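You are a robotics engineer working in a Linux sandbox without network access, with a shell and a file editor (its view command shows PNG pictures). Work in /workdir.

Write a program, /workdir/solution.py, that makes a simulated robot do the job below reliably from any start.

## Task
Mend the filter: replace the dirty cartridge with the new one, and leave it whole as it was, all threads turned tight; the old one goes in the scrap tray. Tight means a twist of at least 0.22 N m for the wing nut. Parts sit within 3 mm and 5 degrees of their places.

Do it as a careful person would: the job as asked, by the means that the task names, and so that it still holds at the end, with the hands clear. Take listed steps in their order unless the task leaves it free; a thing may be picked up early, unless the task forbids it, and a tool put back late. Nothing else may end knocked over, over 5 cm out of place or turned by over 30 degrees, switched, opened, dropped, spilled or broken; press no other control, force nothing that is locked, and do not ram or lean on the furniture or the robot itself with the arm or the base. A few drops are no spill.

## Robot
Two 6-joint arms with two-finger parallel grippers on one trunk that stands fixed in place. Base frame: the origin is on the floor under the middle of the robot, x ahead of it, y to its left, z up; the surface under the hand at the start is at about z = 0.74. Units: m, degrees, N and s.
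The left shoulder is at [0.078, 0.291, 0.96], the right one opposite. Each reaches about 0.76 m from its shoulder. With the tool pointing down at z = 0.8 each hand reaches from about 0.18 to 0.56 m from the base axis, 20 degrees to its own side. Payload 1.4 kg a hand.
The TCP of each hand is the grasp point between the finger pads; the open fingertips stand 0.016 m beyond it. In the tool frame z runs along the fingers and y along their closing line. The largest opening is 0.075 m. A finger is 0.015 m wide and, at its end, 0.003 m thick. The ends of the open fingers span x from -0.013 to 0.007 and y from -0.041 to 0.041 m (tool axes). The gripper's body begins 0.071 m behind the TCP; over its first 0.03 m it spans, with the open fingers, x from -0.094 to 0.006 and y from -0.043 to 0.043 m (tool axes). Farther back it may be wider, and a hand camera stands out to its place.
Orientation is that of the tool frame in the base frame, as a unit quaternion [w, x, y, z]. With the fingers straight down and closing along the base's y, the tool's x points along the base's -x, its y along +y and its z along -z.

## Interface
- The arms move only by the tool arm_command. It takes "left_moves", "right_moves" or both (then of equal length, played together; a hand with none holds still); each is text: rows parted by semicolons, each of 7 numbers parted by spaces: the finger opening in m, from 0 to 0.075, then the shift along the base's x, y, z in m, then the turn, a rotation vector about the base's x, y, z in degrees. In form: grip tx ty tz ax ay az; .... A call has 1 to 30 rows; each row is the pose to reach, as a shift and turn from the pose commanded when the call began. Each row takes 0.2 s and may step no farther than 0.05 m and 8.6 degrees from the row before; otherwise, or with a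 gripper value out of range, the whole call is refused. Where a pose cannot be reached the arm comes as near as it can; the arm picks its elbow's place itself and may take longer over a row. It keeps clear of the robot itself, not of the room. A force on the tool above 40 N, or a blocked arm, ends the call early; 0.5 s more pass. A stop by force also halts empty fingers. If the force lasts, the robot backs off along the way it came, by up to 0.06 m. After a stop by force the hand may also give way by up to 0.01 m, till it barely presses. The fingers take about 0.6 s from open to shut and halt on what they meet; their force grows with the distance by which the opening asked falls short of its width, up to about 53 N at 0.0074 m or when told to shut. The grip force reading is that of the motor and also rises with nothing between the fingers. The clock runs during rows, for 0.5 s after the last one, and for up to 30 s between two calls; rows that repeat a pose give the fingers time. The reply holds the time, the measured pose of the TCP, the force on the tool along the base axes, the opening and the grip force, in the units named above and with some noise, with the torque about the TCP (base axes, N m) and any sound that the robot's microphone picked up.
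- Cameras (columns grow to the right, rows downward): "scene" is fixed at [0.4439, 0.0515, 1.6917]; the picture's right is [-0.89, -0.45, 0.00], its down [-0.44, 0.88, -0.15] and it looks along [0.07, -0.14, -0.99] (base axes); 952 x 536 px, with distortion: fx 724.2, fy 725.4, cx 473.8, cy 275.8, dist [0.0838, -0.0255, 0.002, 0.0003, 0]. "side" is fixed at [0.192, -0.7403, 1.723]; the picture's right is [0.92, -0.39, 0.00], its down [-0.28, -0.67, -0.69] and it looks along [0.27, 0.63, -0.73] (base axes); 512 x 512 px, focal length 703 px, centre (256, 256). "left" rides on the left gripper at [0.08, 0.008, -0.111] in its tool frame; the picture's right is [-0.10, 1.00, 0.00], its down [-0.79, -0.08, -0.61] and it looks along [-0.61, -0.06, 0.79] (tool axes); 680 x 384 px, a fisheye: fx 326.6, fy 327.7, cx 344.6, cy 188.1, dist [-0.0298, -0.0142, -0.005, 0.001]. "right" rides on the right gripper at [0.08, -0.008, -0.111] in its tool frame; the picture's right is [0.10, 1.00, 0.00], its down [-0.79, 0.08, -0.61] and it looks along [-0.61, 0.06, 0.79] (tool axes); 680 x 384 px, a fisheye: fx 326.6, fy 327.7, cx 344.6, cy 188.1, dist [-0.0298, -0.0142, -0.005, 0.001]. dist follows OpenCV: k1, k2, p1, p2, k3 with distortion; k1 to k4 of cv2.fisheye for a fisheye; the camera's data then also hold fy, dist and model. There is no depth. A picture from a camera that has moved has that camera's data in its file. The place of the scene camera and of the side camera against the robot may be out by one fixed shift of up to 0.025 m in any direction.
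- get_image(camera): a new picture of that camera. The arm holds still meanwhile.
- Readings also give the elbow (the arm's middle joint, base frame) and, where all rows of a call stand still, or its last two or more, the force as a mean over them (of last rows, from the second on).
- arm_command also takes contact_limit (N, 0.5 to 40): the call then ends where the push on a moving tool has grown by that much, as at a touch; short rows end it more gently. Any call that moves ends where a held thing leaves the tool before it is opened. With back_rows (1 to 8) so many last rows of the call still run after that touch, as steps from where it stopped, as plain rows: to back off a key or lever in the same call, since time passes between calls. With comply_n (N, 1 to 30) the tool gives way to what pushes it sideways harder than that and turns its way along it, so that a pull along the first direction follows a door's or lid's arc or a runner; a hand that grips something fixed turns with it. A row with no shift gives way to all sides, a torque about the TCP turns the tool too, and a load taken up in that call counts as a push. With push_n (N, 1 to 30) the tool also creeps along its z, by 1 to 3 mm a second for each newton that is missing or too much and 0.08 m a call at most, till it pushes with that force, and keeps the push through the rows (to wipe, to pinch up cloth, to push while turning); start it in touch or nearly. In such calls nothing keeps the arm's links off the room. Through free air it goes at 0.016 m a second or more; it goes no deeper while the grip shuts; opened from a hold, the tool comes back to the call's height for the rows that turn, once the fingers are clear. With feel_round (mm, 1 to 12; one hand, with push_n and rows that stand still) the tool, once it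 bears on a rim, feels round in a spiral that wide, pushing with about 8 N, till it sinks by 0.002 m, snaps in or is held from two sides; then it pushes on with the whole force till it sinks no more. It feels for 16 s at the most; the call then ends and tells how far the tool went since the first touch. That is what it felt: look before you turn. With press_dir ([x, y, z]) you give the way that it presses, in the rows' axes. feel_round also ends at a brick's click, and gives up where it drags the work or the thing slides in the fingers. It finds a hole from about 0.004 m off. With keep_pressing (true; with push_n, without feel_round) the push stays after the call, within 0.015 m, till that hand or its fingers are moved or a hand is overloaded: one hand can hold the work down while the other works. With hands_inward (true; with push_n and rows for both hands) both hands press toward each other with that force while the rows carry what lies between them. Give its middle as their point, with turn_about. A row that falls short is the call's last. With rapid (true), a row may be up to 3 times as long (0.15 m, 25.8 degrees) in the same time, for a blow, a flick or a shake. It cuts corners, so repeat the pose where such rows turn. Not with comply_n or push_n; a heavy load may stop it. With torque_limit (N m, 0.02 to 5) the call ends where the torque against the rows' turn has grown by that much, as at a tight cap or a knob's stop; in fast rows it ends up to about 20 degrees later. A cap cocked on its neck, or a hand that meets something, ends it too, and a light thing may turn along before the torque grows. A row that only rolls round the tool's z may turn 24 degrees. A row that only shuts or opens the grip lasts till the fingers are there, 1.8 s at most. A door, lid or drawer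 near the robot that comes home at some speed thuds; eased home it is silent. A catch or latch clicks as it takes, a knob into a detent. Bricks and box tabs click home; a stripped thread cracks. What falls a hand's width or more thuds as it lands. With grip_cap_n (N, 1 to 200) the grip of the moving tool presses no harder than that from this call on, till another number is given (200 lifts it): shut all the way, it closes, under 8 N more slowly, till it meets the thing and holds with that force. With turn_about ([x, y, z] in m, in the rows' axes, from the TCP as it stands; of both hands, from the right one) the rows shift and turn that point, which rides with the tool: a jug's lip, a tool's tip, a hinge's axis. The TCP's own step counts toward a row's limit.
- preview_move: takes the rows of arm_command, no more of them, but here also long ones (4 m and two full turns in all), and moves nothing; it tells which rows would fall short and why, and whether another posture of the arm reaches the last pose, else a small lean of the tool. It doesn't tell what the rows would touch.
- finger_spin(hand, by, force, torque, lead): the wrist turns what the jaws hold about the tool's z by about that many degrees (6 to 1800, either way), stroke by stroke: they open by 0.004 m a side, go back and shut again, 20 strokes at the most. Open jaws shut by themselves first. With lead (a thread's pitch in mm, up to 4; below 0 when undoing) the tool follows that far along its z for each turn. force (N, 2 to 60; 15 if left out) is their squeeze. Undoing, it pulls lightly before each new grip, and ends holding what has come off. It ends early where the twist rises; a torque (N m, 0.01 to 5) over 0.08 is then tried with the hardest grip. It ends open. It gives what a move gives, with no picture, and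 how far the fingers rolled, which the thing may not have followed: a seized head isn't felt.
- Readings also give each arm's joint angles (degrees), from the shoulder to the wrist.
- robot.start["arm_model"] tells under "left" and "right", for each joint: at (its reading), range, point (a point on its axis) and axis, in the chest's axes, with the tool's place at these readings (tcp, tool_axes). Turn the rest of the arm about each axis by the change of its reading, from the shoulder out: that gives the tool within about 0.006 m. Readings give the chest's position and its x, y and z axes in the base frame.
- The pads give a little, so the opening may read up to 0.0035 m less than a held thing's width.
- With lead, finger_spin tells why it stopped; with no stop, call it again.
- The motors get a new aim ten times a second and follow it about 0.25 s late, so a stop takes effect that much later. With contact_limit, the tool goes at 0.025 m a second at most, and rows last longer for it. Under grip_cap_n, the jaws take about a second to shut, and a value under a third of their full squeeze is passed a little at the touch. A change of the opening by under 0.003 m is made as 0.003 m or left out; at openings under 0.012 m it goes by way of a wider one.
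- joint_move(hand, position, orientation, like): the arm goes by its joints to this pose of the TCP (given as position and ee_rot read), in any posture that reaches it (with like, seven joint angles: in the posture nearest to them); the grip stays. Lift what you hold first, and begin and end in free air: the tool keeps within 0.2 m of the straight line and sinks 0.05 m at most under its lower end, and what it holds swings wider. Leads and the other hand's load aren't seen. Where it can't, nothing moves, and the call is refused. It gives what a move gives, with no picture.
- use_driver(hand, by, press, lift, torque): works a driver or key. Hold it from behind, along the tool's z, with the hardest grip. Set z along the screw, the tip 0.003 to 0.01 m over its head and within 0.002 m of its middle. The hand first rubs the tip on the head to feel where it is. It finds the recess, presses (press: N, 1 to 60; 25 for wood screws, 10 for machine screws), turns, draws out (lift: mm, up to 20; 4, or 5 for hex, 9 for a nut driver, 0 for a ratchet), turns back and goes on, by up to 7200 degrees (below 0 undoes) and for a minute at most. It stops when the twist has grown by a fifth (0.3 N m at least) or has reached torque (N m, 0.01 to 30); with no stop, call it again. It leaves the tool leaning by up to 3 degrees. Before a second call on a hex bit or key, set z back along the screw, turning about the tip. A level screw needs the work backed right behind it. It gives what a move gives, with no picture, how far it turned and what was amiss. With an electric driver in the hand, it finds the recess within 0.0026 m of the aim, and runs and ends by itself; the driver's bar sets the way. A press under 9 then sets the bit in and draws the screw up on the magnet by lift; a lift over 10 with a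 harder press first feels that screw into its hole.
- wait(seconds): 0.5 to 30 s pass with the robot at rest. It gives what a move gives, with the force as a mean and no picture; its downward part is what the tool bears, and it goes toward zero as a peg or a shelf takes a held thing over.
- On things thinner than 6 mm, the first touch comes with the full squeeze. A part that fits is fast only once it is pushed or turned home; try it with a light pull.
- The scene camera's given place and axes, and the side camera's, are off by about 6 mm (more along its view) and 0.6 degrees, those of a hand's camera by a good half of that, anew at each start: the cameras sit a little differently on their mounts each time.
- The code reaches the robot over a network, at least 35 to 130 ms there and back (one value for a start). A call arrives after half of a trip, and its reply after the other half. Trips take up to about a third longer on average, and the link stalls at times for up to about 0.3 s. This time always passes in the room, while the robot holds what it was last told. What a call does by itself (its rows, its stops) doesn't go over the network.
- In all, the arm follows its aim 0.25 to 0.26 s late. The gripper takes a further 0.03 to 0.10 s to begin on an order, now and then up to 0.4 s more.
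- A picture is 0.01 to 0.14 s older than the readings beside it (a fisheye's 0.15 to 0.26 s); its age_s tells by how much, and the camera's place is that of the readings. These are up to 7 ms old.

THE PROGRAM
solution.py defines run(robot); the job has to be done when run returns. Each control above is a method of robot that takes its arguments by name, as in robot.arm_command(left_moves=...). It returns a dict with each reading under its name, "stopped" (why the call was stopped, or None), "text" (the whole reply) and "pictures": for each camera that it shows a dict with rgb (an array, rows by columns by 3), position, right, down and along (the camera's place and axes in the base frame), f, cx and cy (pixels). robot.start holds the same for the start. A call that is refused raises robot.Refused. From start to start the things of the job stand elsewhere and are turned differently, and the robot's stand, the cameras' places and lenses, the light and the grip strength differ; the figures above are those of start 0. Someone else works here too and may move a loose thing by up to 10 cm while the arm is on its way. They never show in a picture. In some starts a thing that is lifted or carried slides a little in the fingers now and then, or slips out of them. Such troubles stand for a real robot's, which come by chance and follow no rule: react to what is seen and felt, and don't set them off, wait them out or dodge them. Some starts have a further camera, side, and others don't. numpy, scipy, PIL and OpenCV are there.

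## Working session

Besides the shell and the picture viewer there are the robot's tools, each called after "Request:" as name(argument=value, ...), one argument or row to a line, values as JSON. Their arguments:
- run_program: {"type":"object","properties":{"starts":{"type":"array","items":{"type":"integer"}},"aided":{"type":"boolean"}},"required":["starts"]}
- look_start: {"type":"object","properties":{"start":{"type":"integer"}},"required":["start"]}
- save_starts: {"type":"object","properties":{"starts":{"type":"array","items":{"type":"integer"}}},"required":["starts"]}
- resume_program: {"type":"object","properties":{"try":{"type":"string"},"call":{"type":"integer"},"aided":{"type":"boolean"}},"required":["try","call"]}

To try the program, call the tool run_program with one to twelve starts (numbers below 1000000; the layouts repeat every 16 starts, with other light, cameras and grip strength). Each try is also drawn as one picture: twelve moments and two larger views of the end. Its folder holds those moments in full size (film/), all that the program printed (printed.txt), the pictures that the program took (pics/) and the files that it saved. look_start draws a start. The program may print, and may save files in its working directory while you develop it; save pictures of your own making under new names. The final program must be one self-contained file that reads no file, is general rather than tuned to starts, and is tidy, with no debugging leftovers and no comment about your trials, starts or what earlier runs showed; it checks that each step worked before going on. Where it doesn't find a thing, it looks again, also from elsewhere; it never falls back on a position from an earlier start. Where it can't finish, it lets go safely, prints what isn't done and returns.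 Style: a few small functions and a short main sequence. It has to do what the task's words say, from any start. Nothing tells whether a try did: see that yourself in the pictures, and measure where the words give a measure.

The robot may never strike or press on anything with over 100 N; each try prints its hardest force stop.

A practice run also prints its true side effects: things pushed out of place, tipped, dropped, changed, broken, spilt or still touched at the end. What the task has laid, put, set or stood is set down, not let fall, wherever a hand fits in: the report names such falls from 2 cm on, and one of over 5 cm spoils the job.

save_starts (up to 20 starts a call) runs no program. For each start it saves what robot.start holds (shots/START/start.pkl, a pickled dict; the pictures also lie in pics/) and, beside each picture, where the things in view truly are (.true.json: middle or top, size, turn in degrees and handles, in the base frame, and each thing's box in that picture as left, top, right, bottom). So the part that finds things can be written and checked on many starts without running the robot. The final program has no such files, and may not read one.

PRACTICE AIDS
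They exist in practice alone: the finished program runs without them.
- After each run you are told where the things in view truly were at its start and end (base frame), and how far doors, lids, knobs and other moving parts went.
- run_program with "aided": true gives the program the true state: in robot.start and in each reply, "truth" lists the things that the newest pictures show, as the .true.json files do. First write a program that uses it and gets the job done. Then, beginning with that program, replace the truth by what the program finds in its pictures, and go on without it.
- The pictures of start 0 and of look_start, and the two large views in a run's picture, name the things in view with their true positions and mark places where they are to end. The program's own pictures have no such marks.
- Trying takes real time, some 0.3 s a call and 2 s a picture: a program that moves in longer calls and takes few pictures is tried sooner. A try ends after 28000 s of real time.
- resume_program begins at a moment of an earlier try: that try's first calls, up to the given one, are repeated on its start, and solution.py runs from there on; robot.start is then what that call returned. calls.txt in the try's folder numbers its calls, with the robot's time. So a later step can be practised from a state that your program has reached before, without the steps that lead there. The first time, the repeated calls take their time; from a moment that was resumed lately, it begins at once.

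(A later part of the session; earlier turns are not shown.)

```bash
cd /workdir/dev; wc -l *.py; cat core.py
```

```text
    30 base.py
    67 bundle.py
    52 calib.py
    33 cam.py
   421 core.py
   387 core_v1.py
   409 core_v2.py
    97 dbg.py
    62 dbg_v1.py
     1 exp.py
    39 fing.py
   402 job.py
   117 job_v1.py
    22 joff.py
    33 kin.py
    15 mont.py
    16 off.py
    69 track.py
  2272 total
import cv2
import numpy as np
from scipy import ndimage
from scipy.spatial import ConvexHull
from scipy.spatial.transform import Rotation

inv = np.linalg.inv
MM = 0.001
TABLE_Z = 0.74
OPEN = 0.075
CELL = 0.002


class Trouble(Exception):
    """A step did not work."""


# ---------------------------------------------------------------- poses

def pose(position=(0, 0, 0), turn=(0, 0, 0)):
    """4x4 pose from a position and a rotation vector (radians) or matrix."""
    m = np.eye(4)
    turn = np.array(turn, float)
    m[:3, :3] = cv2.Rodrigues(turn)[0] if turn.ndim == 1 else turn
    m[:3, 3] = position
    return m


def nudge(x):
    return pose(x[:3], x[3:6])


def turn_of(m):
    return Rotation.from_matrix(m[:3, :3]).as_rotvec()


def gap(a, b):
    """Shift and turn that take pose a to pose b."""
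    return np.r_[b[:3, 3] - a[:3, 3], turn_of(b @ inv(a))]


def shifted(m, d):
    """Pose m moved by a shift and turned about its own origin."""
    return pose(m[:3, 3] + d[:3], pose(turn=d[3:])[:3, :3] @ m[:3, :3])


def apply(m, points):
    return np.asarray(points) @ m[:3, :3].T + m[:3, 3]


def upright(position, yaw=0.0):
    return pose(position, (0, 0, np.radians(yaw)))


def raised(m, dz):
    return pose((0, 0, dz)) @ m


def grasp(height, pitch):
    """Tool pose, leaning by pitch, that holds an upright axis at this height."""
    lean = pose((0, 0, height), (0, np.radians(180 - pitch), 0))
    return lean @ pose((0.003, 0, -0.003))


# ---------------------------------------------------------------- shapes

def lathe(profile, centre=(0, 0), n=40):
    """Corners of a round body from (radius, height) pairs in mm."""
    a = np.arange(n) * 2 * np.pi / n
    return MM * np.vstack([np.c_[centre[0] + r * np.cos(a), centre[1] + r * np.sin(a), np.full(n, z)]
                           for r, z in profile])


def prism(corners, z0, z1):
    """Corners of a prism that is symmetric in x and y, from one quadrant in mm."""
    return MM * np.array([[a * x, b * y, z] for x, y in corners
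                          for a in (-1, 1) for b in (-1, 1) for z in (z0, z1)])


def placed(m, solids):
    return [(apply(m, corners), colour, sign) for corners, colour, sign in solids]


def fingers(opening):
    tip = MM * np.array([[6.4, 0, 16.8], [-4.2, 0, 16.8], [6.4, 2.8, 16.8], [-4.2, 2.8, 16.8],
                         [-13.1, 0, 8], [6.9, 0.6, -12], [-29.2, 0.6, -12], [6.9, 7.5, -12]])
    return [((tip + [0, opening / 2, 0]) * [1, s, 1], "grey", -1) for s in (-1, 1)]


BASE = ([(prism([(50.3, 84.1)], 0, 6.2), "blue", 1),
         (prism([(41.1, 21.9), (18.7, 57.6), (12.5, 61.8)], 6.2, 21.7), "blue", -1)]
        + [(lathe([(8.3, 6.2), (8.3, 7.4), (6.1, 11.6)], (a * 39, b * 72), 16), "blue", -1)
           for a in (-1, 1) for b in (-1, 1)]
        + [(lathe([(4.5, 28.3), (4.5, 33.7)], (0, b * 50.2), 16), "red", 1) for b in (-1, 1)])
COVER = [(lathe([(32.1, 0), (32.1, 54), (30.1, 63.2), (26.7, 67.2)]), "red", 1),
         (lathe([(12.6, 67.2), (12.6, 80.8)]), "red", 1)]
CARTRIDGE = [(lathe([(22.5, 4), (22.5, 40)]), "yellow", 1), (lathe([(23.5, 40.2), (23.5, 44)]), "yellow", -1),
             (lathe([(12.3, 44.2)]), "grey", -1)]
DIRTY = [(lathe([(23.3, 0), (23.3, 44)]), "dark", 1), (lathe([(12.3, 44.2)]), "grey", -1)]
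SPRING = [(lathe(profile), "any", 1) for profile in ([(11.7, -0.3), (11.9, 18)], [(11.9, 18)], [(4.4, 17.8)])]
WING = [(8, 2.8), (16.6, 5.7), (19.8, 16.1), (18, 19.4), (12.2, 20), (7.8, 12.1)]
NUT = ([(lathe([(9.1, 0), (7.2, 12.1)], n=24), "yellow", 1), (lathe([(4.3, 12.1)], n=24), "grey", -1)]
       + [(MM * np.array([[x, s * y, z] for y, z in WING for x in (-1.8, 1.8)]), "yellow", 1) for s in (-1, 1)])


# ---------------------------------------------------------------- pictures

def blur(image, sigma):
    return cv2.GaussianBlur(image, (0, 0), sigma)


class View:
    """One picture with its lens, its pose and its colour channels."""
    LEAST = {"blue": 0.08, "red": 0.11, "yellow": 0.11, "orange": 0.27, "dark": 0.1}

    def __init__(self, picture):
        axes = np.array([picture["right"], picture["down"], picture["along"]]).T
        self.pose = pose(picture["position"], Rotation.from_matrix(axes).as_matrix())
        self.focal = np.array([picture["f"], picture.get("fy", picture["f"])])
        self.centre = np.array([picture["cx"], picture["cy"]])
        self.fisheye = picture.get("model") == "fisheye"
        self.dist = np.array(picture.get("dist", np.zeros(5)), float)
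        rgb = picture["rgb"].astype(np.float32)
        total = rgb.sum(2) + 1
        plain = (total > 150) & (rgb.max(2) < 245) & (np.ptp(rgb, axis=2) < 0.09 * total)
        if plain.sum() > 1000:
            rgb *= 110 / np.median(total[plain]) / np.median(rgb[plain] / total[plain, None], axis=0)
        self.rgb, self.total = rgb, blur(rgb.sum(2), 1) + 15
        r, g, b = np.moveaxis(rgb, -1, 0)
        warm, sunny = np.maximum(r - g, 0), np.maximum(g - b, 0)
        self.channel = {"blue": np.maximum(b - r, 0), "red": np.maximum(warm - sunny, 0),
                        "yellow": np.maximum(sunny - 0.5 * warm, 0), "orange": np.minimum(warm, 3 * sunny),
                        "dark": np.maximum(95 - rgb.max(2), 0), "grey": rgb.mean(2), "any": rgb}
        self.mask = {colour: blur(self.channel[colour], 0.8) > least * self.total
                     for colour, least in self.LEAST.items()}
        contrast = np.sqrt(blur(np.sum((blur(rgb, 0.8) - blur(rgb, 2)) ** 2, 2), 2))
        self.mask["any"] = contrast > 0.016 * blur(self.total, 4)

    def lens(self, points):
        """Pixels of points given in the camera's frame."""
        x, y, z = np.moveaxis(points, -1, 0)
        k = self.dist
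        if self.fisheye:
            r = np.hypot(x, y) + 1e-12
            t = np.arctan2(r, z)
            gain = t * np.polyval([k[3], k[2], k[1], k[0], 1], t * t) / r
            u, v = x * gain, y * gain
        else:
            x, y = x / z, y / z
            r2 = np.minimum(x * x + y * y, 1.5)
            gain = np.polyval([k[4], k[1], k[0], 1], r2)
            u = x * gain + 2 * k[2] * x * y + k[3] * (r2 + 2 * x * x)
            v = y * gain + k[2] * (r2 + 2 * y * y) + 2 * k[3] * x * y
        return np.stack([u, v], -1) * self.focal + self.centre

    def outline(self, corners):
        """Points along a convex body's outline: blend of corners, pixel, outward normal."""
        middle = corners.mean(0) / np.linalg.norm(corners.mean(0))
        across = np.cross(middle, [0, 1, 0])
        flat = np.c_[corners @ across, corners @ np.cross(middle, across)]
        first = ConvexHull(flat / np.maximum(corners @ middle, 1e-3)[:, None]).vertices
        second = np.roll(first, -1)
        length = np.linalg.norm(self.lens(corners[first]) - self.lens(corners[second]), axis=1) + 1e-9
        start = np.r_[0, np.cumsum(length)]
        along = np.linspace(0, start[-1], int(np.clip(start[-1] / 2, 4, 600)) + 2)[1:-1]
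        i = np.searchsorted(start, along) - 1
        first, second, t = first[i], second[i], ((along - start[i]) / length[i])[:, None]

        def blend(c, ahead=0.0):
            return self.lens(c[first] * (1 - t - ahead) + c[second] * (t + ahead))

        pixels = blend(corners)
        normal = (blend(corners, 0.01) - pixels)[:, ::-1] * [1, -1]
        normal /= np.linalg.norm(normal, axis=1)[:, None] + 1e-12
        return blend, pixels, normal * np.sign(np.sum(normal * (pixels - pixels.mean(0))))

    def edges(self, colour, sign, pixels, normal, reach):
        """Distance along each normal to the colour's edge, and whether there is one."""
        reach = min(reach, 3) if colour == "any" else reach
        steps = np.arange(-reach - 3, reach + 3.01, 0.5)
        where = (pixels[:, None] + steps[None, :, None] * normal[:, None]).astype(np.float32)
        value, total = (cv2.remap(image, where[..., 0], where[..., 1], cv2.INTER_LINEAR, borderValue=np.nan)
                        for image in (self.channel[colour], self.total))
        slope = np.nan_to_num(2 * ndimage.gaussian_filter1d(value, 2, axis=1, order=1))
        slope = np.linalg.norm(slope, axis=2) if colour == "any" else -sign * slope
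        row, k = np.arange(len(slope)), slope[:, 6:-6].argmax(1) + 6
        a, b, c = slope[row, k - 1], slope[row, k], slope[row, k + 1]
        found = (b > 2) & (b >= a) & (b >= c) & np.isfinite(total).all(1)
        if colour in self.LEAST:
            inner, outer = ((value / total)[row, k + s * sign] for s in (-6, 6))
            found &= (inner > self.LEAST[colour]) & (outer < 0.45 * inner)
        return steps[k] + 0.25 * (a - c) / np.minimum(a - 2 * b + c, -1e-6), found

    def offset(self, solids, reach):
        """Shift in pixels that best lays the solids (camera frame) over their colours."""
        label = np.zeros(self.total.shape, np.uint8)
        colours = sorted({colour for _, colour, _ in solids})
        for corners, colour, sign in solids:
            area = np.round(self.outline(corners)[1]).astype(np.int32)
            cv2.fillPoly(label, [area], (colours.index(colour) + 1) * (sign > 0))
        score = sum(cv2.matchTemplate(np.pad(self.mask[colour] * np.float32(2) - 1, reach),
                                      (label == i + 1).astype(np.float32), cv2.TM_CCORR)
                    for i, colour in enumerate(colours))
        return np.array(np.unravel_index(score.argmax(), score.shape))[::-1] - reach

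    def from_above(self, colour, height, centre, half, unseen=0):
        """A colour's mask laid on a level plane, and the place of each of its cells."""
        ticks = np.arange(-half, half, CELL)
        x, y = np.meshgrid(centre[0] + ticks, centre[1] + ticks)
        points = np.dstack([x, y, np.full_like(x, height)])
        u, v = np.moveaxis(self.lens(apply(inv(self.pose), points)).astype(np.float32), -1, 0)
        return cv2.remap(self.mask[colour].astype(np.float32), u, v, cv2.INTER_LINEAR, borderValue=unseen) > 0.5, points

    def patches(self, colour, height, centre, half):
        """Centre, long side, short side and yaw of the short side of each patch of a colour."""
        plan, points = self.from_above(colour, height, centre, half)
        label, count = ndimage.label(ndimage.binary_closing(plan, iterations=2))
        for i in range(1, count + 1):
            middle, (a, b), angle = cv2.minAreaRect(points[label == i][:, :2].astype(np.float32))
            yield np.array(middle), max(a, b), min(a, b), (angle + (90 if a > b else 0) + 90) % 180 - 90


def fit(view, model, cov, reaches=(10, 6, 4, 2, 2), offset=None):
    """Parameters, near zero within cov, that lay the outlines of model(x) on the picture's edges.

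    Returns them with their covariance and the share of the outline that found its edge.
    """
    x, prior = np.zeros(len(cov)), inv(cov)
    for reach in reaches:
        varied = [model(x + 1e-5 * e) for e in np.eye(len(x))]
        slopes, misses, points = [], [], 0
        for i, (corners, colour, sign) in enumerate(model(x)):
            blend, pixels, normal = view.outline(corners)
            shift = np.zeros(2) if offset is None else offset
            miss, found = view.edges(colour, sign, pixels + shift, normal, reach)
            slope = np.array([np.sum((blend(v[i][0]) - pixels) * normal, 1) for v in varied]).T / 1e-5
            points += len(found)
            slopes.append(slope[found])
            misses.append((miss + normal @ shift)[found])
        slope, miss = np.vstack(slopes), np.concatenate(misses)
        weight = np.ones(len(miss))
        for _ in range(8):
            info = prior + slope.T @ (slope * weight[:, None]) / 2
            step = np.linalg.solve(info, slope.T @ (weight * miss) / 2 - prior @ x)
            weight = 1 / (1 + ((miss - slope @ step) / max(1, reach / 2)) ** 2) ** 2
        x, offset = x + step, None
    return x, inv(info), weight.sum() / points


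def match(view, solids, guesses, cov):
    """The pose near one of the guesses that fits the picture best, and the share of outline that agrees."""
    def promise(guess):
        miss, found = np.hstack([view.edges(colour, sign, *view.outline(corners)[1:], 5)
                                 for corners, colour, sign in placed(inv(view.pose) @ guess, solids)])
        return np.mean(found / (1 + (miss / 3) ** 2))

    def attempt(guess):
        x, _, share = fit(view, lambda x: placed(inv(view.pose) @ guess @ nudge(x), solids), cov, (8, 4, 2, 2))
        return guess @ nudge(x), share

    return max(map(attempt, sorted(guesses, key=promise)[-10:]), key=lambda result: result[1], default=(None, 0))


def spread(*pairs):
    """Diagonal covariance from (standard deviation, count) pairs."""
    return np.diag(np.concatenate([np.full(n, s * s) for s, n in pairs]))


# ---------------------------------------------------------------- hands

class Hand:
    """An arm that learns, from its camera, where it truly is in the filter's frame.

    Its error has 18 numbers: joint offsets, the filter's place and the camera's seat.
    """

    def __init__(self, robot, side):
        self.robot, self.side, self.grip = robot, side, OPEN
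        model, chest = robot.start["arm_model"][side], np.array(robot.start["chest position"])
        used = [i for i, (low, high) in enumerate(model["range"]) if high > low]
        self.zero, self.range = (np.radians(model[key])[used] for key in ("at", "range"))
        self.points, self.axes = np.array(model["point"])[used] + chest, np.array(model["axis"])[used]
        self.axes /= np.linalg.norm(self.axes, axis=1)[:, None]
        self.tool = pose(chest + model["tcp"], Rotation.from_matrix(np.array(model["tool_axes"]).T).as_matrix())
        self.joints = self.zero
        self.note(robot.start)
        self.aim = self.joints
        self.seat = inv(self.chain(self.joints)[0]) @ View(robot.start["pictures"][side]).pose
        self.site = pose((0, 0, TABLE_Z))
        self.error = np.zeros(18)
        self.cov = spread((0.012, 3), (0.06, 1), (0.025, 2), (0.03, 3), (0.006, 2), (0.05, 1),
                          (0.0025, 2), (0.005, 1), (0.006, 3))

    def chain(self, joints):
        """Tool pose in the base frame at these joint angles, and its Jacobian."""
        m, points, axes = np.eye(4), [], []
        for point, axis, angle in zip(self.points, self.axes, joints - self.zero):
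            points.append(apply(m, point))
            axes.append(m[:3, :3] @ axis)
            m = m @ pose(point, axis * angle) @ pose(-point)
        m = m @ self.tool
        return m, np.vstack([np.cross(axes, m[:3, 3] - points).T, np.transpose(axes)])

    def solve(self, target, joints):
        """Joint angles for a tool pose in the base frame, and how far they miss it."""
        scale = np.array([1, 1, 1, 0.2, 0.2, 0.2])
        for _ in range(40):
            m, jacobian = self.chain(joints)
            miss, jacobian = gap(m, target) * scale, jacobian * scale[:, None]
            if np.linalg.norm(miss) < 1e-5:
                break
            step = np.linalg.solve(jacobian.T @ jacobian + 1e-5 * np.eye(6), jacobian.T @ miss)
            joints = np.clip(joints + np.clip(step, -0.3, 0.3), self.range[:, 0] - 0.1, self.range[:, 1] + 0.1)
        return joints, np.linalg.norm(miss)

    def note(self, reply):
        self.reply = reply
        w, *v = self.reading("ee_rot")
        self.joints = self.solve(pose(self.reading("position"), Rotation.from_quat([*v, w]).as_matrix()),
                                 self.joints)[0]
        return reply

    def reading(self, name):
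        return np.array(self.reply[f"{self.side}_{name}"])

    def frame(self, error):
        """The base frame, seen from the filter's."""
        return nudge(error[6:12]) @ inv(self.site)

    def where(self, error=None):
        error = self.error if error is None else error
        return self.frame(error) @ self.chain(self.joints + error[:6])[0]

    def camera(self, error):
        return self.where(error) @ self.seat @ nudge(error[12:])

    def heading(self, position):
        """Yaw, in the filter's frame, from the shoulder to a place."""
        d = np.array(position[:2]) - apply(self.frame(self.error), self.points[0])[:2]
        return np.degrees(np.arctan2(d[1], d[0]))

    def look(self, landmarks=BASE, first=False, empty=True):
        """Take a picture, and learn from the landmarks and fingertips in it."""
        view = View(self.robot.get_image(camera=self.side)["pictures"][self.side])
        self.joints = self.solve(view.pose @ inv(self.seat), self.joints)[0]
        tips = fingers(self.reading("opening")) if empty and not first else []

        def model(x):
            error = self.error + x
            return placed(inv(self.camera(error)), landmarks) + placed(inv(self.seat @ nudge(error[12:])), tips)

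        cov = self.cov + spread((0.0012, 6), (0.0004, 3), (0, 9))
        offset = view.offset(model(np.zeros(18)), 90) if first else None
        x, cov, view.support = fit(view, model, cov, (14, 10, 6, 4, 2, 2), offset)
        self.error, self.cov = self.error + x, cov
        view.pose = self.camera(self.error)
        return view

    def joints_for(self, target, joints):
        true, miss = self.solve(inv(self.frame(self.error)) @ target, joints + self.error[:6])
        if miss > 0.002:
            raise Trouble(f"the {self.side} hand does not reach {target[:3, 3].round(3)}")
        return true - self.error[:6]

    def reaches(self, target):
        true, miss = self.solve(inv(self.frame(self.error)) @ target, self.joints + self.error[:6])
        room = np.abs(self.range - (true - self.error[:6])[:, None]).min(1)
        inside = np.abs(true - self.error[:6] - self.range.mean(1)) < np.ptp(self.range, axis=1) / 2
        return miss < 0.001 and inside.all() and (room > np.radians([3, 3, 25, 6, 3, 3])).all()

    def send(self, path, **options):
        """Play a list of joint aims as rows; tells why they stopped early, if they did."""
        start = self.chain(self.aim)[0]
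        rows = [gap(start, self.chain(q)[0]) * [1, 1, 1, *np.degrees([1, 1, 1])] for q in path]
        text = ";".join(" ".join(f"{v:.5f}" for v in (self.grip, *row)) for row in rows)
        self.note(self.robot.arm_command(**{f"{self.side}_moves": text}, **options))
        short = np.linalg.norm(gap(self.chain(path[-1])[0], self.chain(self.joints)[0])[:3]) > 0.03
        stopped = self.reply["stopped"] or ("fell short" if short else "")
        self.aim = self.joints if stopped else path[-1]
        return stopped

    def move(self, target, step=0.025, angle=6.0, **options):
        start, joints = self.where(), self.joints
        d = gap(start, target)
        n = int(np.ceil(max(np.linalg.norm(d[:3]) / step, np.degrees(np.linalg.norm(d[3:])) / angle, 1)))
        path = [joints := self.joints_for(shifted(start, d * k / n), joints) for k in range(1, n + 1)]
        for i in range(0, n, 29):
            stopped = self.send(path[i:i + 29] + path[i:i + 29][-1:], **options)
            if stopped:
                break
        return stopped

    def steer(self, target):
        """A short move that also makes up for what friction and sag have left."""
        return self.send([self.aim + 0.8 * (self.joints_for(target, self.joints) - self.joints)] * 2)

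    def settle(self, target, within=0.0015):
        self.move(target)
        for _ in range(3):
            if np.linalg.norm(gap(self.where(), target)[:3]) > within:
                self.steer(target)

    def lift(self, height):
        start = self.where()
        for dz in np.arange(0.008, height + 0.008, 0.008):
            if self.steer(raised(start, dz)):
                break

    def lower(self, target, guided=0.0):
        """Sink to the target, unsteered over the last `guided` of the way; end where something bears the hand."""
        self.move(raised(target, max(gap(target, self.where())[2] - 0.006, 0)))
        stalled = 0
        while stalled < 0.006 and (left := gap(target, self.where())[2]) > 0.0007:
            step = min(np.clip(abs(left - guided) / 3, 0.002, 0.005), left + 0.0005)
            if self.steer(raised(target, left - step) if left > guided else raised(self.where(), -step)):
                break
            stalled = stalled + step if left - gap(target, self.where())[2] < 0.2 * step else 0

    def set_grip(self, opening, **options):
        self.grip = opening
        return self.send([self.aim] * 2, **options)
```

```bash
cd /workdir/dev; cat job.py; cat dbg.py; cat exp.py; cat mk.sh
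```

```text
# ---------------------------------------------------------------- finding

STUD_TIP = 0.126
CLEAR = 0.142
SWING = 70
SURVEY = [(0, 0.19), (-0.14, 0.1), (-0.14, -0.08), (0, 0), (0, -0.18), (0.08, 0.1), (-0.1, 0.3)]


class Part:
    """Sizes in mm: seat and entry are the heights of its foot when fitted and where the stud begins to guide it."""

    def __init__(self, name, solids, width, height, hold, seat, entry, least, pitch=28, winged=False):
        self.name, self.solids, self.least, self.pitch, self.winged = name, solids, least, pitch, winged
        self.width, self.height, self.hold, self.seat, self.entry = MM * np.array([width, height, hold, seat, entry])
        self.at, self.in_hand, self.home = upright((0, 0, self.seat)), None, None


def yaw_of(m):
    """Yaw of a part or a tool, by its y axis."""
    return np.degrees(np.arctan2(-m[0, 1], m[1, 1]))


def on_stud(part):
    return np.linalg.norm(part.at[:2, 3]) < 0.012 and part.at[2, 3] > 0.02


def leaning(hand, least, *poses):
    """The least pitch at which the hand reaches all these poses, each given as a function of the pitch."""
    for pitch in range(least, 47, 3):
        if all(hand.reaches(tool(pitch)) for tool in poses):
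            return pitch
    raise Trouble(f"the {hand.side} hand does not reach {poses[0](least)[:3, 3].round(3)}")


def travel(hand, target, below=0.02):
    """Go over everything to the target, with this much hanging below the grasp point."""
    here = hand.where()
    stops = [raised(m, max(CLEAR + below - m[2, 3], 0)) for m in (here, target)]
    for stop in (stops if np.linalg.norm(gap(here, target)[:2]) > 0.02 else []) + [target]:
        if np.linalg.norm(gap(hand.where(), stop)) > 0.004 and (why := hand.move(stop)):
            raise Trouble(why)


def park(hand):
    side = 1 if hand.side == "left" else -1
    travel(hand, hand.frame(hand.error) @ upright((0.32, side * 0.37, TABLE_Z), side * 10) @ grasp(0.27, 10))


def stand_off(hand, place, height=0.19, turn=0.0, least=15):
    """Go to where the hand's camera has a clear view of a place."""
    def tool(pitch):
        x, _, z = (grasp(height, pitch) @ hand.seat)[:3, 3]
        back = x + (z - place[2]) * np.tan(np.radians(pitch + 22))
        return upright((*place[:2], 0), hand.heading(place) + turn) @ pose((-back, 0, 0)) @ grasp(height, pitch)

    travel(hand, tool(leaning(hand, least, tool)))


def find_plate(view):
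    """The filter's frame: the nearest blue patch of its plate's size within reach."""
    plates = [upright((*middle, TABLE_Z), yaw)
              for middle, long, short, yaw in view.patches("blue", TABLE_Z + 0.005, (0.45, 0), 0.5)
              if abs(long - 0.17) < 0.015 and abs(short - 0.103) < 0.012 and np.linalg.norm(middle) < 0.68]
    return min(plates, key=lambda plate: plate[0, 3], default=None)


def overviews(robot, hands):
    """Pictures of the table with both arms out of the way: from the fixed cameras, then from the hands."""
    for hand in hands:
        park(hand)
    for camera in ("scene", "scene", "side"):
        if camera in robot.start["pictures"]:
            yield View(robot.get_image(camera=camera)["pictures"][camera])
    for hand in hands:
        for place in ((0.5, 0.1, 0), (0.5, -0.1, 0)):
            stand_off(hand, apply(hand.frame(hand.error), place) * [1, 1, 0], 0.27)
            yield View(robot.get_image(camera=hand.side)["pictures"][hand.side])
        park(hand)


def find_filter(robot, hands, parts):
    """Find the filter, and near each part's wished home a bare place to keep it."""
    for view in overviews(robot, hands):
        if (site := find_plate(view)) is not None:
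            break
    else:
        raise Trouble("the filter is not to be seen")
    for hand in hands:
        hand.site = site
    view.pose = inv(site) @ view.pose
    taken, points = view.from_above("any", 0, (-0.1, 0), 0.2, unseen=1)
    for part, wish in parts:
        room = ndimage.distance_transform_edt(~ndimage.binary_opening(taken, iterations=2)) * CELL
        cost = np.linalg.norm(points - [*wish, 0], axis=2) + 10 * np.maximum(part.width / 2 + 0.03 - room, 0)
        part.home = points.reshape(-1, 3)[cost.argmin()]
        taken |= np.linalg.norm(points - part.home, axis=2) < part.width / 2 + 0.01


def calibrate(hand, landmarks):
    """Learn the hand's errors from several views of the filter."""
    least = 15 if hand.side == "left" else 27
    for i, (height, turn, more) in enumerate([(0.21, 0, 0), (0.17, 0, 9), (0.18, -35, 3), (0.18, 35, 3), (0.16, 0, 9)]):
        stand_off(hand, (0, 0, 0.03), height, turn, least + more)
        view = hand.look(landmarks, first=i == 0)
    if view.support < 0.2:
        raise Trouble(f"the {hand.side} hand's camera does not make out the filter")


def spot(view, part, near, half):
    """The part's pose in this picture, on the stud or standing on the table near a place; None if it is not there."""
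    yaws = range(0, 180, 20) if part.winged else [0]
    ticks = np.arange(-2, 3) * part.width / 8
    threaded = [upright((0, 0, z), yaw) for z in np.arange(part.seat, part.entry + 0.004, 0.004) for yaw in yaws]
    standing = [upright((x + dx, y + dy, 0), yaw)
                for (x, y), long, short, _ in view.patches(part.solids[0][1], part.height / 2, near, half)
                if 0.6 * part.width < long < 1.5 * part.width + 2 * part.height and short < 1.5 * part.width + 0.01
                and x < 0.17 for dx in ticks for dy in ticks for yaw in yaws]
    results = [match(view, part.solids, standing, spread((0.008, 2), (0.0005, 1), (0.005, 2), (0.3, 1)))]
    if np.abs(near[:2]).max() < half:
        results.append(match(view, part.solids, threaded, spread((0.001, 2), (0.003, 1), (0.02, 2), (0.3, 1))))
    found, share = max(((m, share + 0.1 * (np.linalg.norm(gap(m, part.at)[:3]) < 0.01))
                        for m, share in results if m is not None), key=lambda result: result[1], default=(None, 0))
    return found if share > part.least else None


def locate(hand, part):
    """Look for the part where it was last, then all over the table."""
    for i, place in enumerate([part.at[:3, 3]] + [np.array([*xy, 0]) for xy in SURVEY]):
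        try:
            stand_off(hand, place, 0.22 if i else 0.19)
        except Trouble:
            continue
        if (found := spot(hand.look(), part, place, 0.16)) is not None:
            part.at = found
            return
    raise Trouble(f"the {part.name} is not to be seen")


def find_tray(hand, near, empty):
    for place in (near, (0, -0.2, 0), (0.05, -0.3, 0)):
        stand_off(hand, place, 0.22, least=27)
        for middle, long, short, _ in hand.look(empty=empty).patches("orange", 0.02, place, 0.25):
            if 0.12 < long < 0.22 and short > 0.09:
                return np.array([*middle, 0.004])
    raise Trouble("the scrap tray is not to be seen")


# ---------------------------------------------------------------- handling

def check_hold(hand, part):
    """See how the part lies in the fingers now."""
    if abs(hand.reading("opening") - part.width) > 0.004:
        raise Trouble(f"the {part.name} is not in the fingers")
    view = hand.look(empty=False)
    guesses = [raised(hand.where(), dz) @ pose((dx, 0, 0), (0, tilt, 0))
               for dz in (-0.009, -0.006, -0.003, 0, 0.002) for dx in (-0.002, 0, 0.002) for tilt in (-0.15, 0, 0.15)]
    cov = np.diag(np.square([0.002, 0.0007, 0.002, 0.02, 0.08, 0.03]))
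    tool, share = match(view, placed(part.in_hand, part.solids), guesses, cov)
    if share > 0.7 * part.least:
        part.in_hand = inv(hand.where()) @ tool @ part.in_hand


def foot(hand, part):
    return (hand.where() @ part.in_hand)[:3, 3]


def grip_pose(hand, part):
    place = part.at[:3, 3]
    yaw = hand.heading(place)
    if part.winged:
        yaw += (yaw_of(part.at) - yaw + 90) % 180 - 90

    def tool(pitch):
        return upright(place, yaw) @ grasp(part.hold, pitch)

    return tool(leaning(hand, part.pitch, tool, lambda pitch: raised(tool(pitch), CLEAR + 0.01 - place[2])))


def grip(hand, part):
    """Close the fingers on the part, after a last look from just above it."""
    hand.set_grip(min(part.width + 0.03, OPEN))
    top = max(part.height, STUD_TIP - part.at[2, 3] if on_stud(part) else 0)
    travel(hand, raised(grip_pose(hand, part), top - part.hold + 0.03))
    found = spot(hand.look(), part, part.at[:3, 3], 0.06)
    if found is None or np.linalg.norm(gap(found, part.at)[:3]) > 0.006:
        raise Trouble(f"the {part.name} is no longer where it was")
    part.at = found
    hand.lower(grip_pose(hand, part))
    if gap(grip_pose(hand, part), hand.where())[2] > 0.004:
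        raise Trouble(f"the fingers do not get down beside the {part.name}")
    part.in_hand = inv(hand.where()) @ upright(part.at[:3, 3], yaw_of(hand.where()))
    hand.set_grip(0, grip_cap_n=40)


def pick(hand, part):
    (unscrew if part.winged and on_stud(part) else grip)(hand, part)
    hand.lift(CLEAR - foot(hand, part)[2] if on_stud(part) else 0.016)
    check_hold(hand, part)


def let_go(hand, part):
    hand.send([hand.joints] * 2)
    part.at, part.in_hand = hand.where() @ part.in_hand, None
    hand.set_grip(min(part.width + 0.02, OPEN))
    hand.lift(part.height - part.hold + 0.02)


def set_down(hand, part, place):
    def tool(dz):
        return upright(place + [0, 0, dz], hand.heading(place)) @ inv(part.in_hand)

    travel(hand, tool(0.04), part.hold)
    check_hold(hand, part)
    hand.lower(tool(-0.006), 0.008)
    let_go(hand, part)


def put_on_stud(hand, part):
    """Lower the part over the stud; where it catches, lift it a little, look and try beside."""
    yaw = hand.heading((0, 0)) + (50 if part.winged else 0)
    home = part.seat + (0.010 if part.winged else 0.003)

    def tool(z, miss=(0, 0)):
        return upright((*miss, z), yaw) @ inv(part.in_hand)

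    travel(hand, tool(CLEAR + 0.005), part.hold)
    check_hold(hand, part)
    if part.entry < 0.1:
        hand.lower(tool(part.entry + 0.02))
        check_hold(hand, part)
    for miss in 0.0013 * np.array([(0, 0), (0, 0), (1, 0), (0, 1), (-1, 0), (0, -1)]):
        hand.lower(tool(part.seat - 0.005, miss), part.entry - part.seat + 0.006)
        check_hold(hand, part)
        if foot(hand, part)[2] < max(home, min(part.entry - 0.02, part.seat + 0.009)):
            if part.winged:
                yaw -= 110
                hand.move(tool(foot(hand, part)[2] - 0.003), angle=8, torque_limit=0.15)
            return let_go(hand, part)
        hand.settle(tool(max(foot(hand, part)[2], part.entry) + 0.01))
        check_hold(hand, part)
    raise Trouble(f"the {part.name} does not go onto the stud")


def free(hand, part):
    """Let go safely: set down what is still in the fingers, open them and rise."""
    if part.in_hand is not None and hand.reading("opening") > 0.008:
        hand.lift(CLEAR - foot(hand, part)[2])
        travel(hand, upright(part.home + [0, 0, 0.04], hand.heading(part.home)) @ inv(part.in_hand), part.hold)
        hand.lower(raised(hand.where(), -0.046))
        let_go(hand, part)
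    elif part.in_hand is not None:
        part.at, part.in_hand = upright(foot(hand, part) * [1, 1, 0]), None
    hand.set_grip(OPEN)


# ---------------------------------------------------------------- the wing nut

def see_nut(hand, nut):
    """Find the nut's height and yaw on the stud."""
    view = hand.look(BASE + placed(pose((0, 0, 0.03)), COVER))
    guesses = [upright((0, 0, nut.at[2, 3] + dz), yaw) for dz in (-0.002, 0, 0.002) for yaw in range(0, 180, 10)]
    found, share = match(view, NUT, guesses, spread((0.0005, 2), (0.003, 1), (0.01, 2), (0.2, 1)))
    if share < 0.2:
        raise Trouble("the wing nut is not to be seen on the stud")
    nut.at = upright((0, 0, found[2, 3]), yaw_of(found))


def stroke(hand, nut, way, lead=0, **options):
    """Grip the nut as far back as the wrist goes and turn it: way 1 undoes it, -1 does it up.

    The fingers take the wings' tips where those lie within the wrist's swing, and else the hub.
    Returns whether they hold the tips, and why the turn stopped early.
    """
    heading = hand.heading((0, 0))

    def plan():
        slack = (way * (yaw_of(nut.at) - heading) + SWING) % 180
        return heading - way * (SWING - slack % 90 + (lead if slack < 90 else 0)), slack < 90

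    def tool(yaw, tips):
        return upright(nut.at[:3, 3], yaw) @ grasp(0.0175 if tips else 0.020, nut.pitch)

    hand.set_grip(0.06)
    travel(hand, raised(tool(*plan()), 0.002))
    if plan()[1] or lead:
        see_nut(hand, nut)
    start, tips = plan()
    hand.settle(tool(start, tips))
    hand.set_grip(0, grip_cap_n=200 if lead else 40)
    if abs(hand.reading("opening") - (nut.width if tips else 0.017)) > 0.005:
        hand.set_grip(0.06)
        see_nut(hand, nut)
        return False, "missed"
    why = hand.move(tool(start + way * 30 if lead and tips else heading + way * SWING, tips), **options)
    turned = yaw_of(hand.where()) - start
    nut.at = upright(nut.at[:3, 3], yaw_of(nut.at) + (turned if tips else way * max(way * turned - 24, 0)))
    return tips, why


def unscrew(hand, nut):
    """Undo the nut till a light pull lifts it."""
    for i in range(60):
        tips, why = stroke(hand, nut, 1, lead=6 if i < 2 else 0, angle=8)
        if tips and not why and nut.at[2, 3] > nut.seat + 0.005:
            held = hand.where()
            hand.move(raised(held, 0.007))
            if gap(held, hand.where())[2] > 0.003:
                nut.in_hand = inv(held) @ upright(nut.at[:3, 3], yaw_of(held))
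                return
            hand.move(held)
    raise Trouble("the wing nut does not come off")


def screw_down(hand, nut):
    """Run the nut down to the cover, then turn it till the twist has been reached twice."""
    tight, lead = 0, 0
    for _ in range(70):
        near = nut.at[2, 3] < nut.seat + 0.0015
        _, why = stroke(hand, nut, -1, lead, angle=2 if lead else 4 if near else 8, torque_limit=0.35 if lead else 0.15)
        tight += bool(lead) and "torque" in why
        lead = 6 if near and "torque" in why or lead and tight else 0
        if tight == 2:
            hand.set_grip(0.06)
            return see_nut(hand, nut)
    raise Trouble("the wing nut does not come tight")


# ---------------------------------------------------------------- the job

def bring(hand, part, there, put):
    """Find the part, pick it up and put it, till it is seen to be there."""
    for _ in range(7):
        try:
            locate(hand, part)
            if there():
                return
            pick(hand, part)
            put()
        except (Trouble, hand.robot.Refused) as trouble:
            print(f"{part.name}: {trouble}")
            free(hand, part)
    raise Trouble(f"the {part.name} could not be moved")


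def remove(hand, part):
    bring(hand, part, lambda: not on_stud(part), lambda: set_down(hand, part, part.home))


def scrap(hand, part):
    def in_tray():
        return not on_stud(part) and np.linalg.norm(find_tray(hand, part.home, True) - part.at[:3, 3]) < 0.055

    def put():
        part.home = find_tray(hand, part.home, False)
        set_down(hand, part, part.home)

    bring(hand, part, in_tray, put)


def install(hand, part):
    top = part.seat + (0.010 if part.winged else 0.002)
    bring(hand, part, lambda: on_stud(part) and part.at[2, 3] < top, lambda: put_on_stud(hand, part))


def plan(robot, left, right):
    nut = Part("wing nut", NUT, 38.8, 20, 19, 111, 126, least=0.3, pitch=22, winged=True)
    cover = Part("cover", COVER, 64.4, 81, 53, 30, 66, least=0.35)
    spring = Part("spring", SPRING, 22.9, 18, 20, 74, 126, least=0.46, pitch=22)
    dirty = Part("dirty cartridge", DIRTY, 45.9, 44, 30, 30, 37, least=0.4, pitch=34)
    new = Part("new cartridge", CARTRIDGE, 45.9, 44, 32, 30, 37, least=0.27)
    new.at, new.home, dirty.home = upright((*SURVEY[0], 0)), np.array([*SURVEY[0], 0]), np.array([0.05, -0.23, 0])
    wishes = [(nut, (-0.115, 0.03)), (spring, (-0.1, -0.045)), (cover, (-0.19, -0.08))]
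    return [("find the filter", find_filter, robot, (left, right), wishes),
            ("sight the left hand", calibrate, left, BASE + placed(cover.at, COVER)),
            ("take off the wing nut", remove, left, nut),
            ("take off the cover", remove, left, cover),
            ("take off the spring", remove, left, spring),
            ("clear the left hand", park, left),
            ("sight the right hand", calibrate, right, BASE),
            ("put the dirty cartridge in the scrap tray", scrap, right, dirty),
            ("clear the right hand", park, right),
            ("fit the new cartridge", install, left, new),
            ("fit the spring", install, left, spring),
            ("fit the cover", install, left, cover),
            ("fit the wing nut", install, left, nut),
            ("tighten the wing nut", screw_down, left, nut)]


def run(robot):
    hands = Hand(robot, "left"), Hand(robot, "right")
    steps = plan(robot, *hands)
    for i, (_, step, *arguments) in enumerate(steps):
        try:
            step(*arguments)
        except (Trouble, robot.Refused) as trouble:
            print(f"Stopped: {trouble}. Not done: {'; '.join(task for task, *_ in steps[i:])}.")
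            break
    for hand in hands:
        hand.set_grip(OPEN)
        park(hand)


# ---- development harness (not part of the final program)
import pickle, time, traceback, os
np.set_printoptions(precision=1,suppress=True,linewidth=220)
DBG=dict(n=0,log=[],matches=[],resume=None,t0=time.time())
TRUE={'new cartridge':'new cartridge','spring':'filter spring','cover':'finned filter cover','wing nut':'wing nut','dirty cartridge':'dirty cartridge'}
def overlay(view,solids,z=2):
    o=cv2.resize(np.clip(view.rgb*1.25,0,255).astype(np.uint8),None,fx=z,fy=z,interpolation=cv2.INTER_CUBIC)
    for c,col,sg in solids:
        _,uv,n=view.outline(c); d,ok=view.edges(col,sg,uv,n,2)
        for u,dd,k in zip(uv,d,ok):
            if abs(u).max()<2000: cv2.circle(o,tuple(np.round((u+.5)*z-.5).astype(int)),0,((0,255,0) if abs(dd)<0.8 else (255,255,0)) if k else (0,160,255),1)
    return o
def snap(view,solids=(),tag=''):
    cv2.imwrite(f"d{DBG['robot'].n:04d}_{tag}.jpg",overlay(view,placed(inv(view.pose),solids))[...,::-1],[1,85])
def keep(view,tag,**kw):
    pic=dict(view.picture); pic['rgb']=cv2.imencode('.png',pic['rgb'])[1]
    DBG['log'].append(dict(tag=tag,pic=pic,pose=view.pose.copy(),n=DBG['robot'].n,truth=dict(DBG['robot'].truth),**kw))
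_vi=View.__init__
def _vinit(self,picture):
    _vi(self,picture); self.picture=picture; DBG['view']=self
View.__init__=_vinit
class Proxy:
    def __init__(s,robot,n=0): s.r=robot; s.start=robot.start; s.Refused=robot.Refused; s.n=n; s.truth={}; s.seen={}; s.take(robot.start)
    def take(s,r):
        for t in r.get('truth',[]) or []: s.truth[t['name']]=t; s.seen[t['name']]=s.n
    def __getattr__(s,name):
        def call(**kw):
            s.n+=1
            try: r=getattr(s.r,name)(**kw)
            except s.Refused as e: print('     #',s.n,name,'REFUSED',e); s.n-=0; raise
            s.take(r)
            extra=[l for l in r['text'].split('\n') if not l.startswith(('left','right','chest','clock','taken','truth'))]
            if extra: print('     #',s.n,name,str(extra)[:170])
            return r
        return call
    def t(s,name):
        t=s.truth.get(TRUE.get(name,name))
        return t and ((np.array(t['centre'])-origin())*1000).round(0).tolist()+[t['yaw'],t['tilt']]
def origin():
    t=DBG['robot'].truth.get('scrap')
    DBG.setdefault('origin',np.array(t['top'])+[-0.05,0.23,-0.004] if t else None)
    return DBG['origin'] if DBG['origin'] is not None else np.array([0.5,0.05,0.74])
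def tell(h): return f"open {h.reading('opening')*1000:.1f} F{h.reading('wrist_force')} Tz {h.reading('torque')[2]:.2f}"
def NOTE(tag,part,at,extra='',pic=True):
    robot=DBG['robot']; view=DBG['view']; t=robot.truth.get(TRUE[part.name]); err=''
    if t:
        err=f"true {robot.t(part.name)}" + ('' if robot.seen[TRUE[part.name]]>=robot.n-1 else '(old)')
        if at is not None: err+=f" err {(apply(at,[0,0,part.height/2])+origin()-t['centre'])*1000}"
    where='None' if at is None else f"{at[:3,3]*1000} yaw {yaw_of(at):.0f} tilt {np.degrees(np.arccos(min(at[2,2],1))):.1f}"
    print(f'  [{robot.n}]',tag,part.name,where,'share',[round(float(m[1]),2) for m in DBG['matches']],f'marks {getattr(view,"support",0):.2f}',err,extra)
    if pic:
        snap(view,BASE+(placed(at,part.solids) if at is not None else []),f'{tag}_{part.name.split()[0]}'); keep(view,tag,name=part.name,at=at)
    DBG['matches']=[]
def wrap(name,after,before=None):
    f=globals()[name]
    def g(*a,**k):
        b=before and before(*a,**k)
        r=f(*a,**k); after(r,b,*a,**k); return r
    globals()[name]=g
wrap('match',lambda r,b,*a: DBG['matches'].append(r))
wrap('spot',lambda r,b,view,part,*a: NOTE('spot',part,r))
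wrap('check_hold',lambda r,b,hand,part: NOTE('hold',part,hand.where()@part.in_hand,f"moved {gap(b,part.in_hand)*[1000,1000,1000,57.3,57.3,57.3]} {tell(hand)}"),lambda hand,part: part.in_hand.copy())
def _nut(r,b,hand,nut):
    DBG['n']+=1; NOTE('nut',nut,nut.at,pic=DBG['n']%6==1 or DBG['matches'][-1][1]<0.3)
wrap('see_nut',_nut)
wrap('stroke',lambda r,b,hand,nut,way,lead=0,**k: (lead or r[1]) and print('     stroke',way,'lead',lead,r[0],r[1][:60],tell(hand)))
wrap('find_tray',lambda r,b,*a: (print(f"  [{DBG['robot'].n}] tray",r*1000,DBG['robot'].t('scrap tray')),snap(DBG['view'],[],'tray')))
wrap('let_go',lambda r,b,hand,part: print(f"  [{DBG['robot'].n}] let go {part.name} at",part.at[:3,3]*1000))
def _cal(r,b,hand,l): print('  calibrated',np.degrees(hand.error[:6]),hand.error[6:9]*1000,np.degrees(hand.error[9:12]),hand.error[12:15]*1000,np.degrees(hand.error[15:]),round(DBG['view'].support,2)); snap(DBG['view'],l,'cal')
wrap('calibrate',_cal)
wrap('find_filter',lambda r,b,robot,hands,parts: print('  site',hands[0].site[:3,3]*1000,round(yaw_of(hands[0].site),1),[(p.name,p.home[:2]*1000) for p,_ in parts]))
_plan=plan; _run=run
def plan(robot,left,right):
    steps=_plan(robot,left,right)
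    parts={a.name:a for s in steps for a in s if isinstance(a,Part)}
    first=0
    if DBG['resume']:
        first,robot.n,hs,ps,DBG['origin']=pickle.load(open(DBG['resume'],'rb'))
        for h,d in zip((left,right),hs): h.__dict__.update(d)
        for k,d in ps.items(): parts[k].at,parts[k].in_hand,parts[k].home=d
    def staged(i,task,step):
        def go(*a):
            print(f"STEP {i} {task} call {robot.n} t {time.time()-DBG['t0']:.0f}",flush=True)
            pickle.dump((i,robot.n,[{k:v for k,v in h.__dict__.items() if k!='robot'} for h in (left,right)],{k:(p.at,p.in_hand,p.home) for k,p in parts.items()},origin()),open(f'ck{i}.pkl','wb'))
            return step(*a)
        return go
    return [(task,staged(i,task,step),*a) for i,(task,step,*a) in enumerate(steps)][first:DBG.get('last')]
def run(robot):
    DBG["robot"]=Proxy(robot)
    if DBG['resume']: DBG['robot'].start=pickle.load(open(os.path.dirname(DBG['resume'])+'/start.pkl','rb'))
    pickle.dump(DBG['robot'].start,open('start.pkl','wb'))
    try: _run(DBG["robot"])
    except Exception: traceback.print_exc(file=__import__('sys').stdout)
    finally: pickle.dump(DBG['log'],open('log.pkl','wb'))
    print('END',DBG['robot'].n,f"t {time.time()-DBG['t0']:.0f}")

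#!/bin/bash
cd /workdir/dev; cat core.py job.py dbg.py ${1:-exp.py} > ../solution.py; python3 -m py_compile ../solution.py
```

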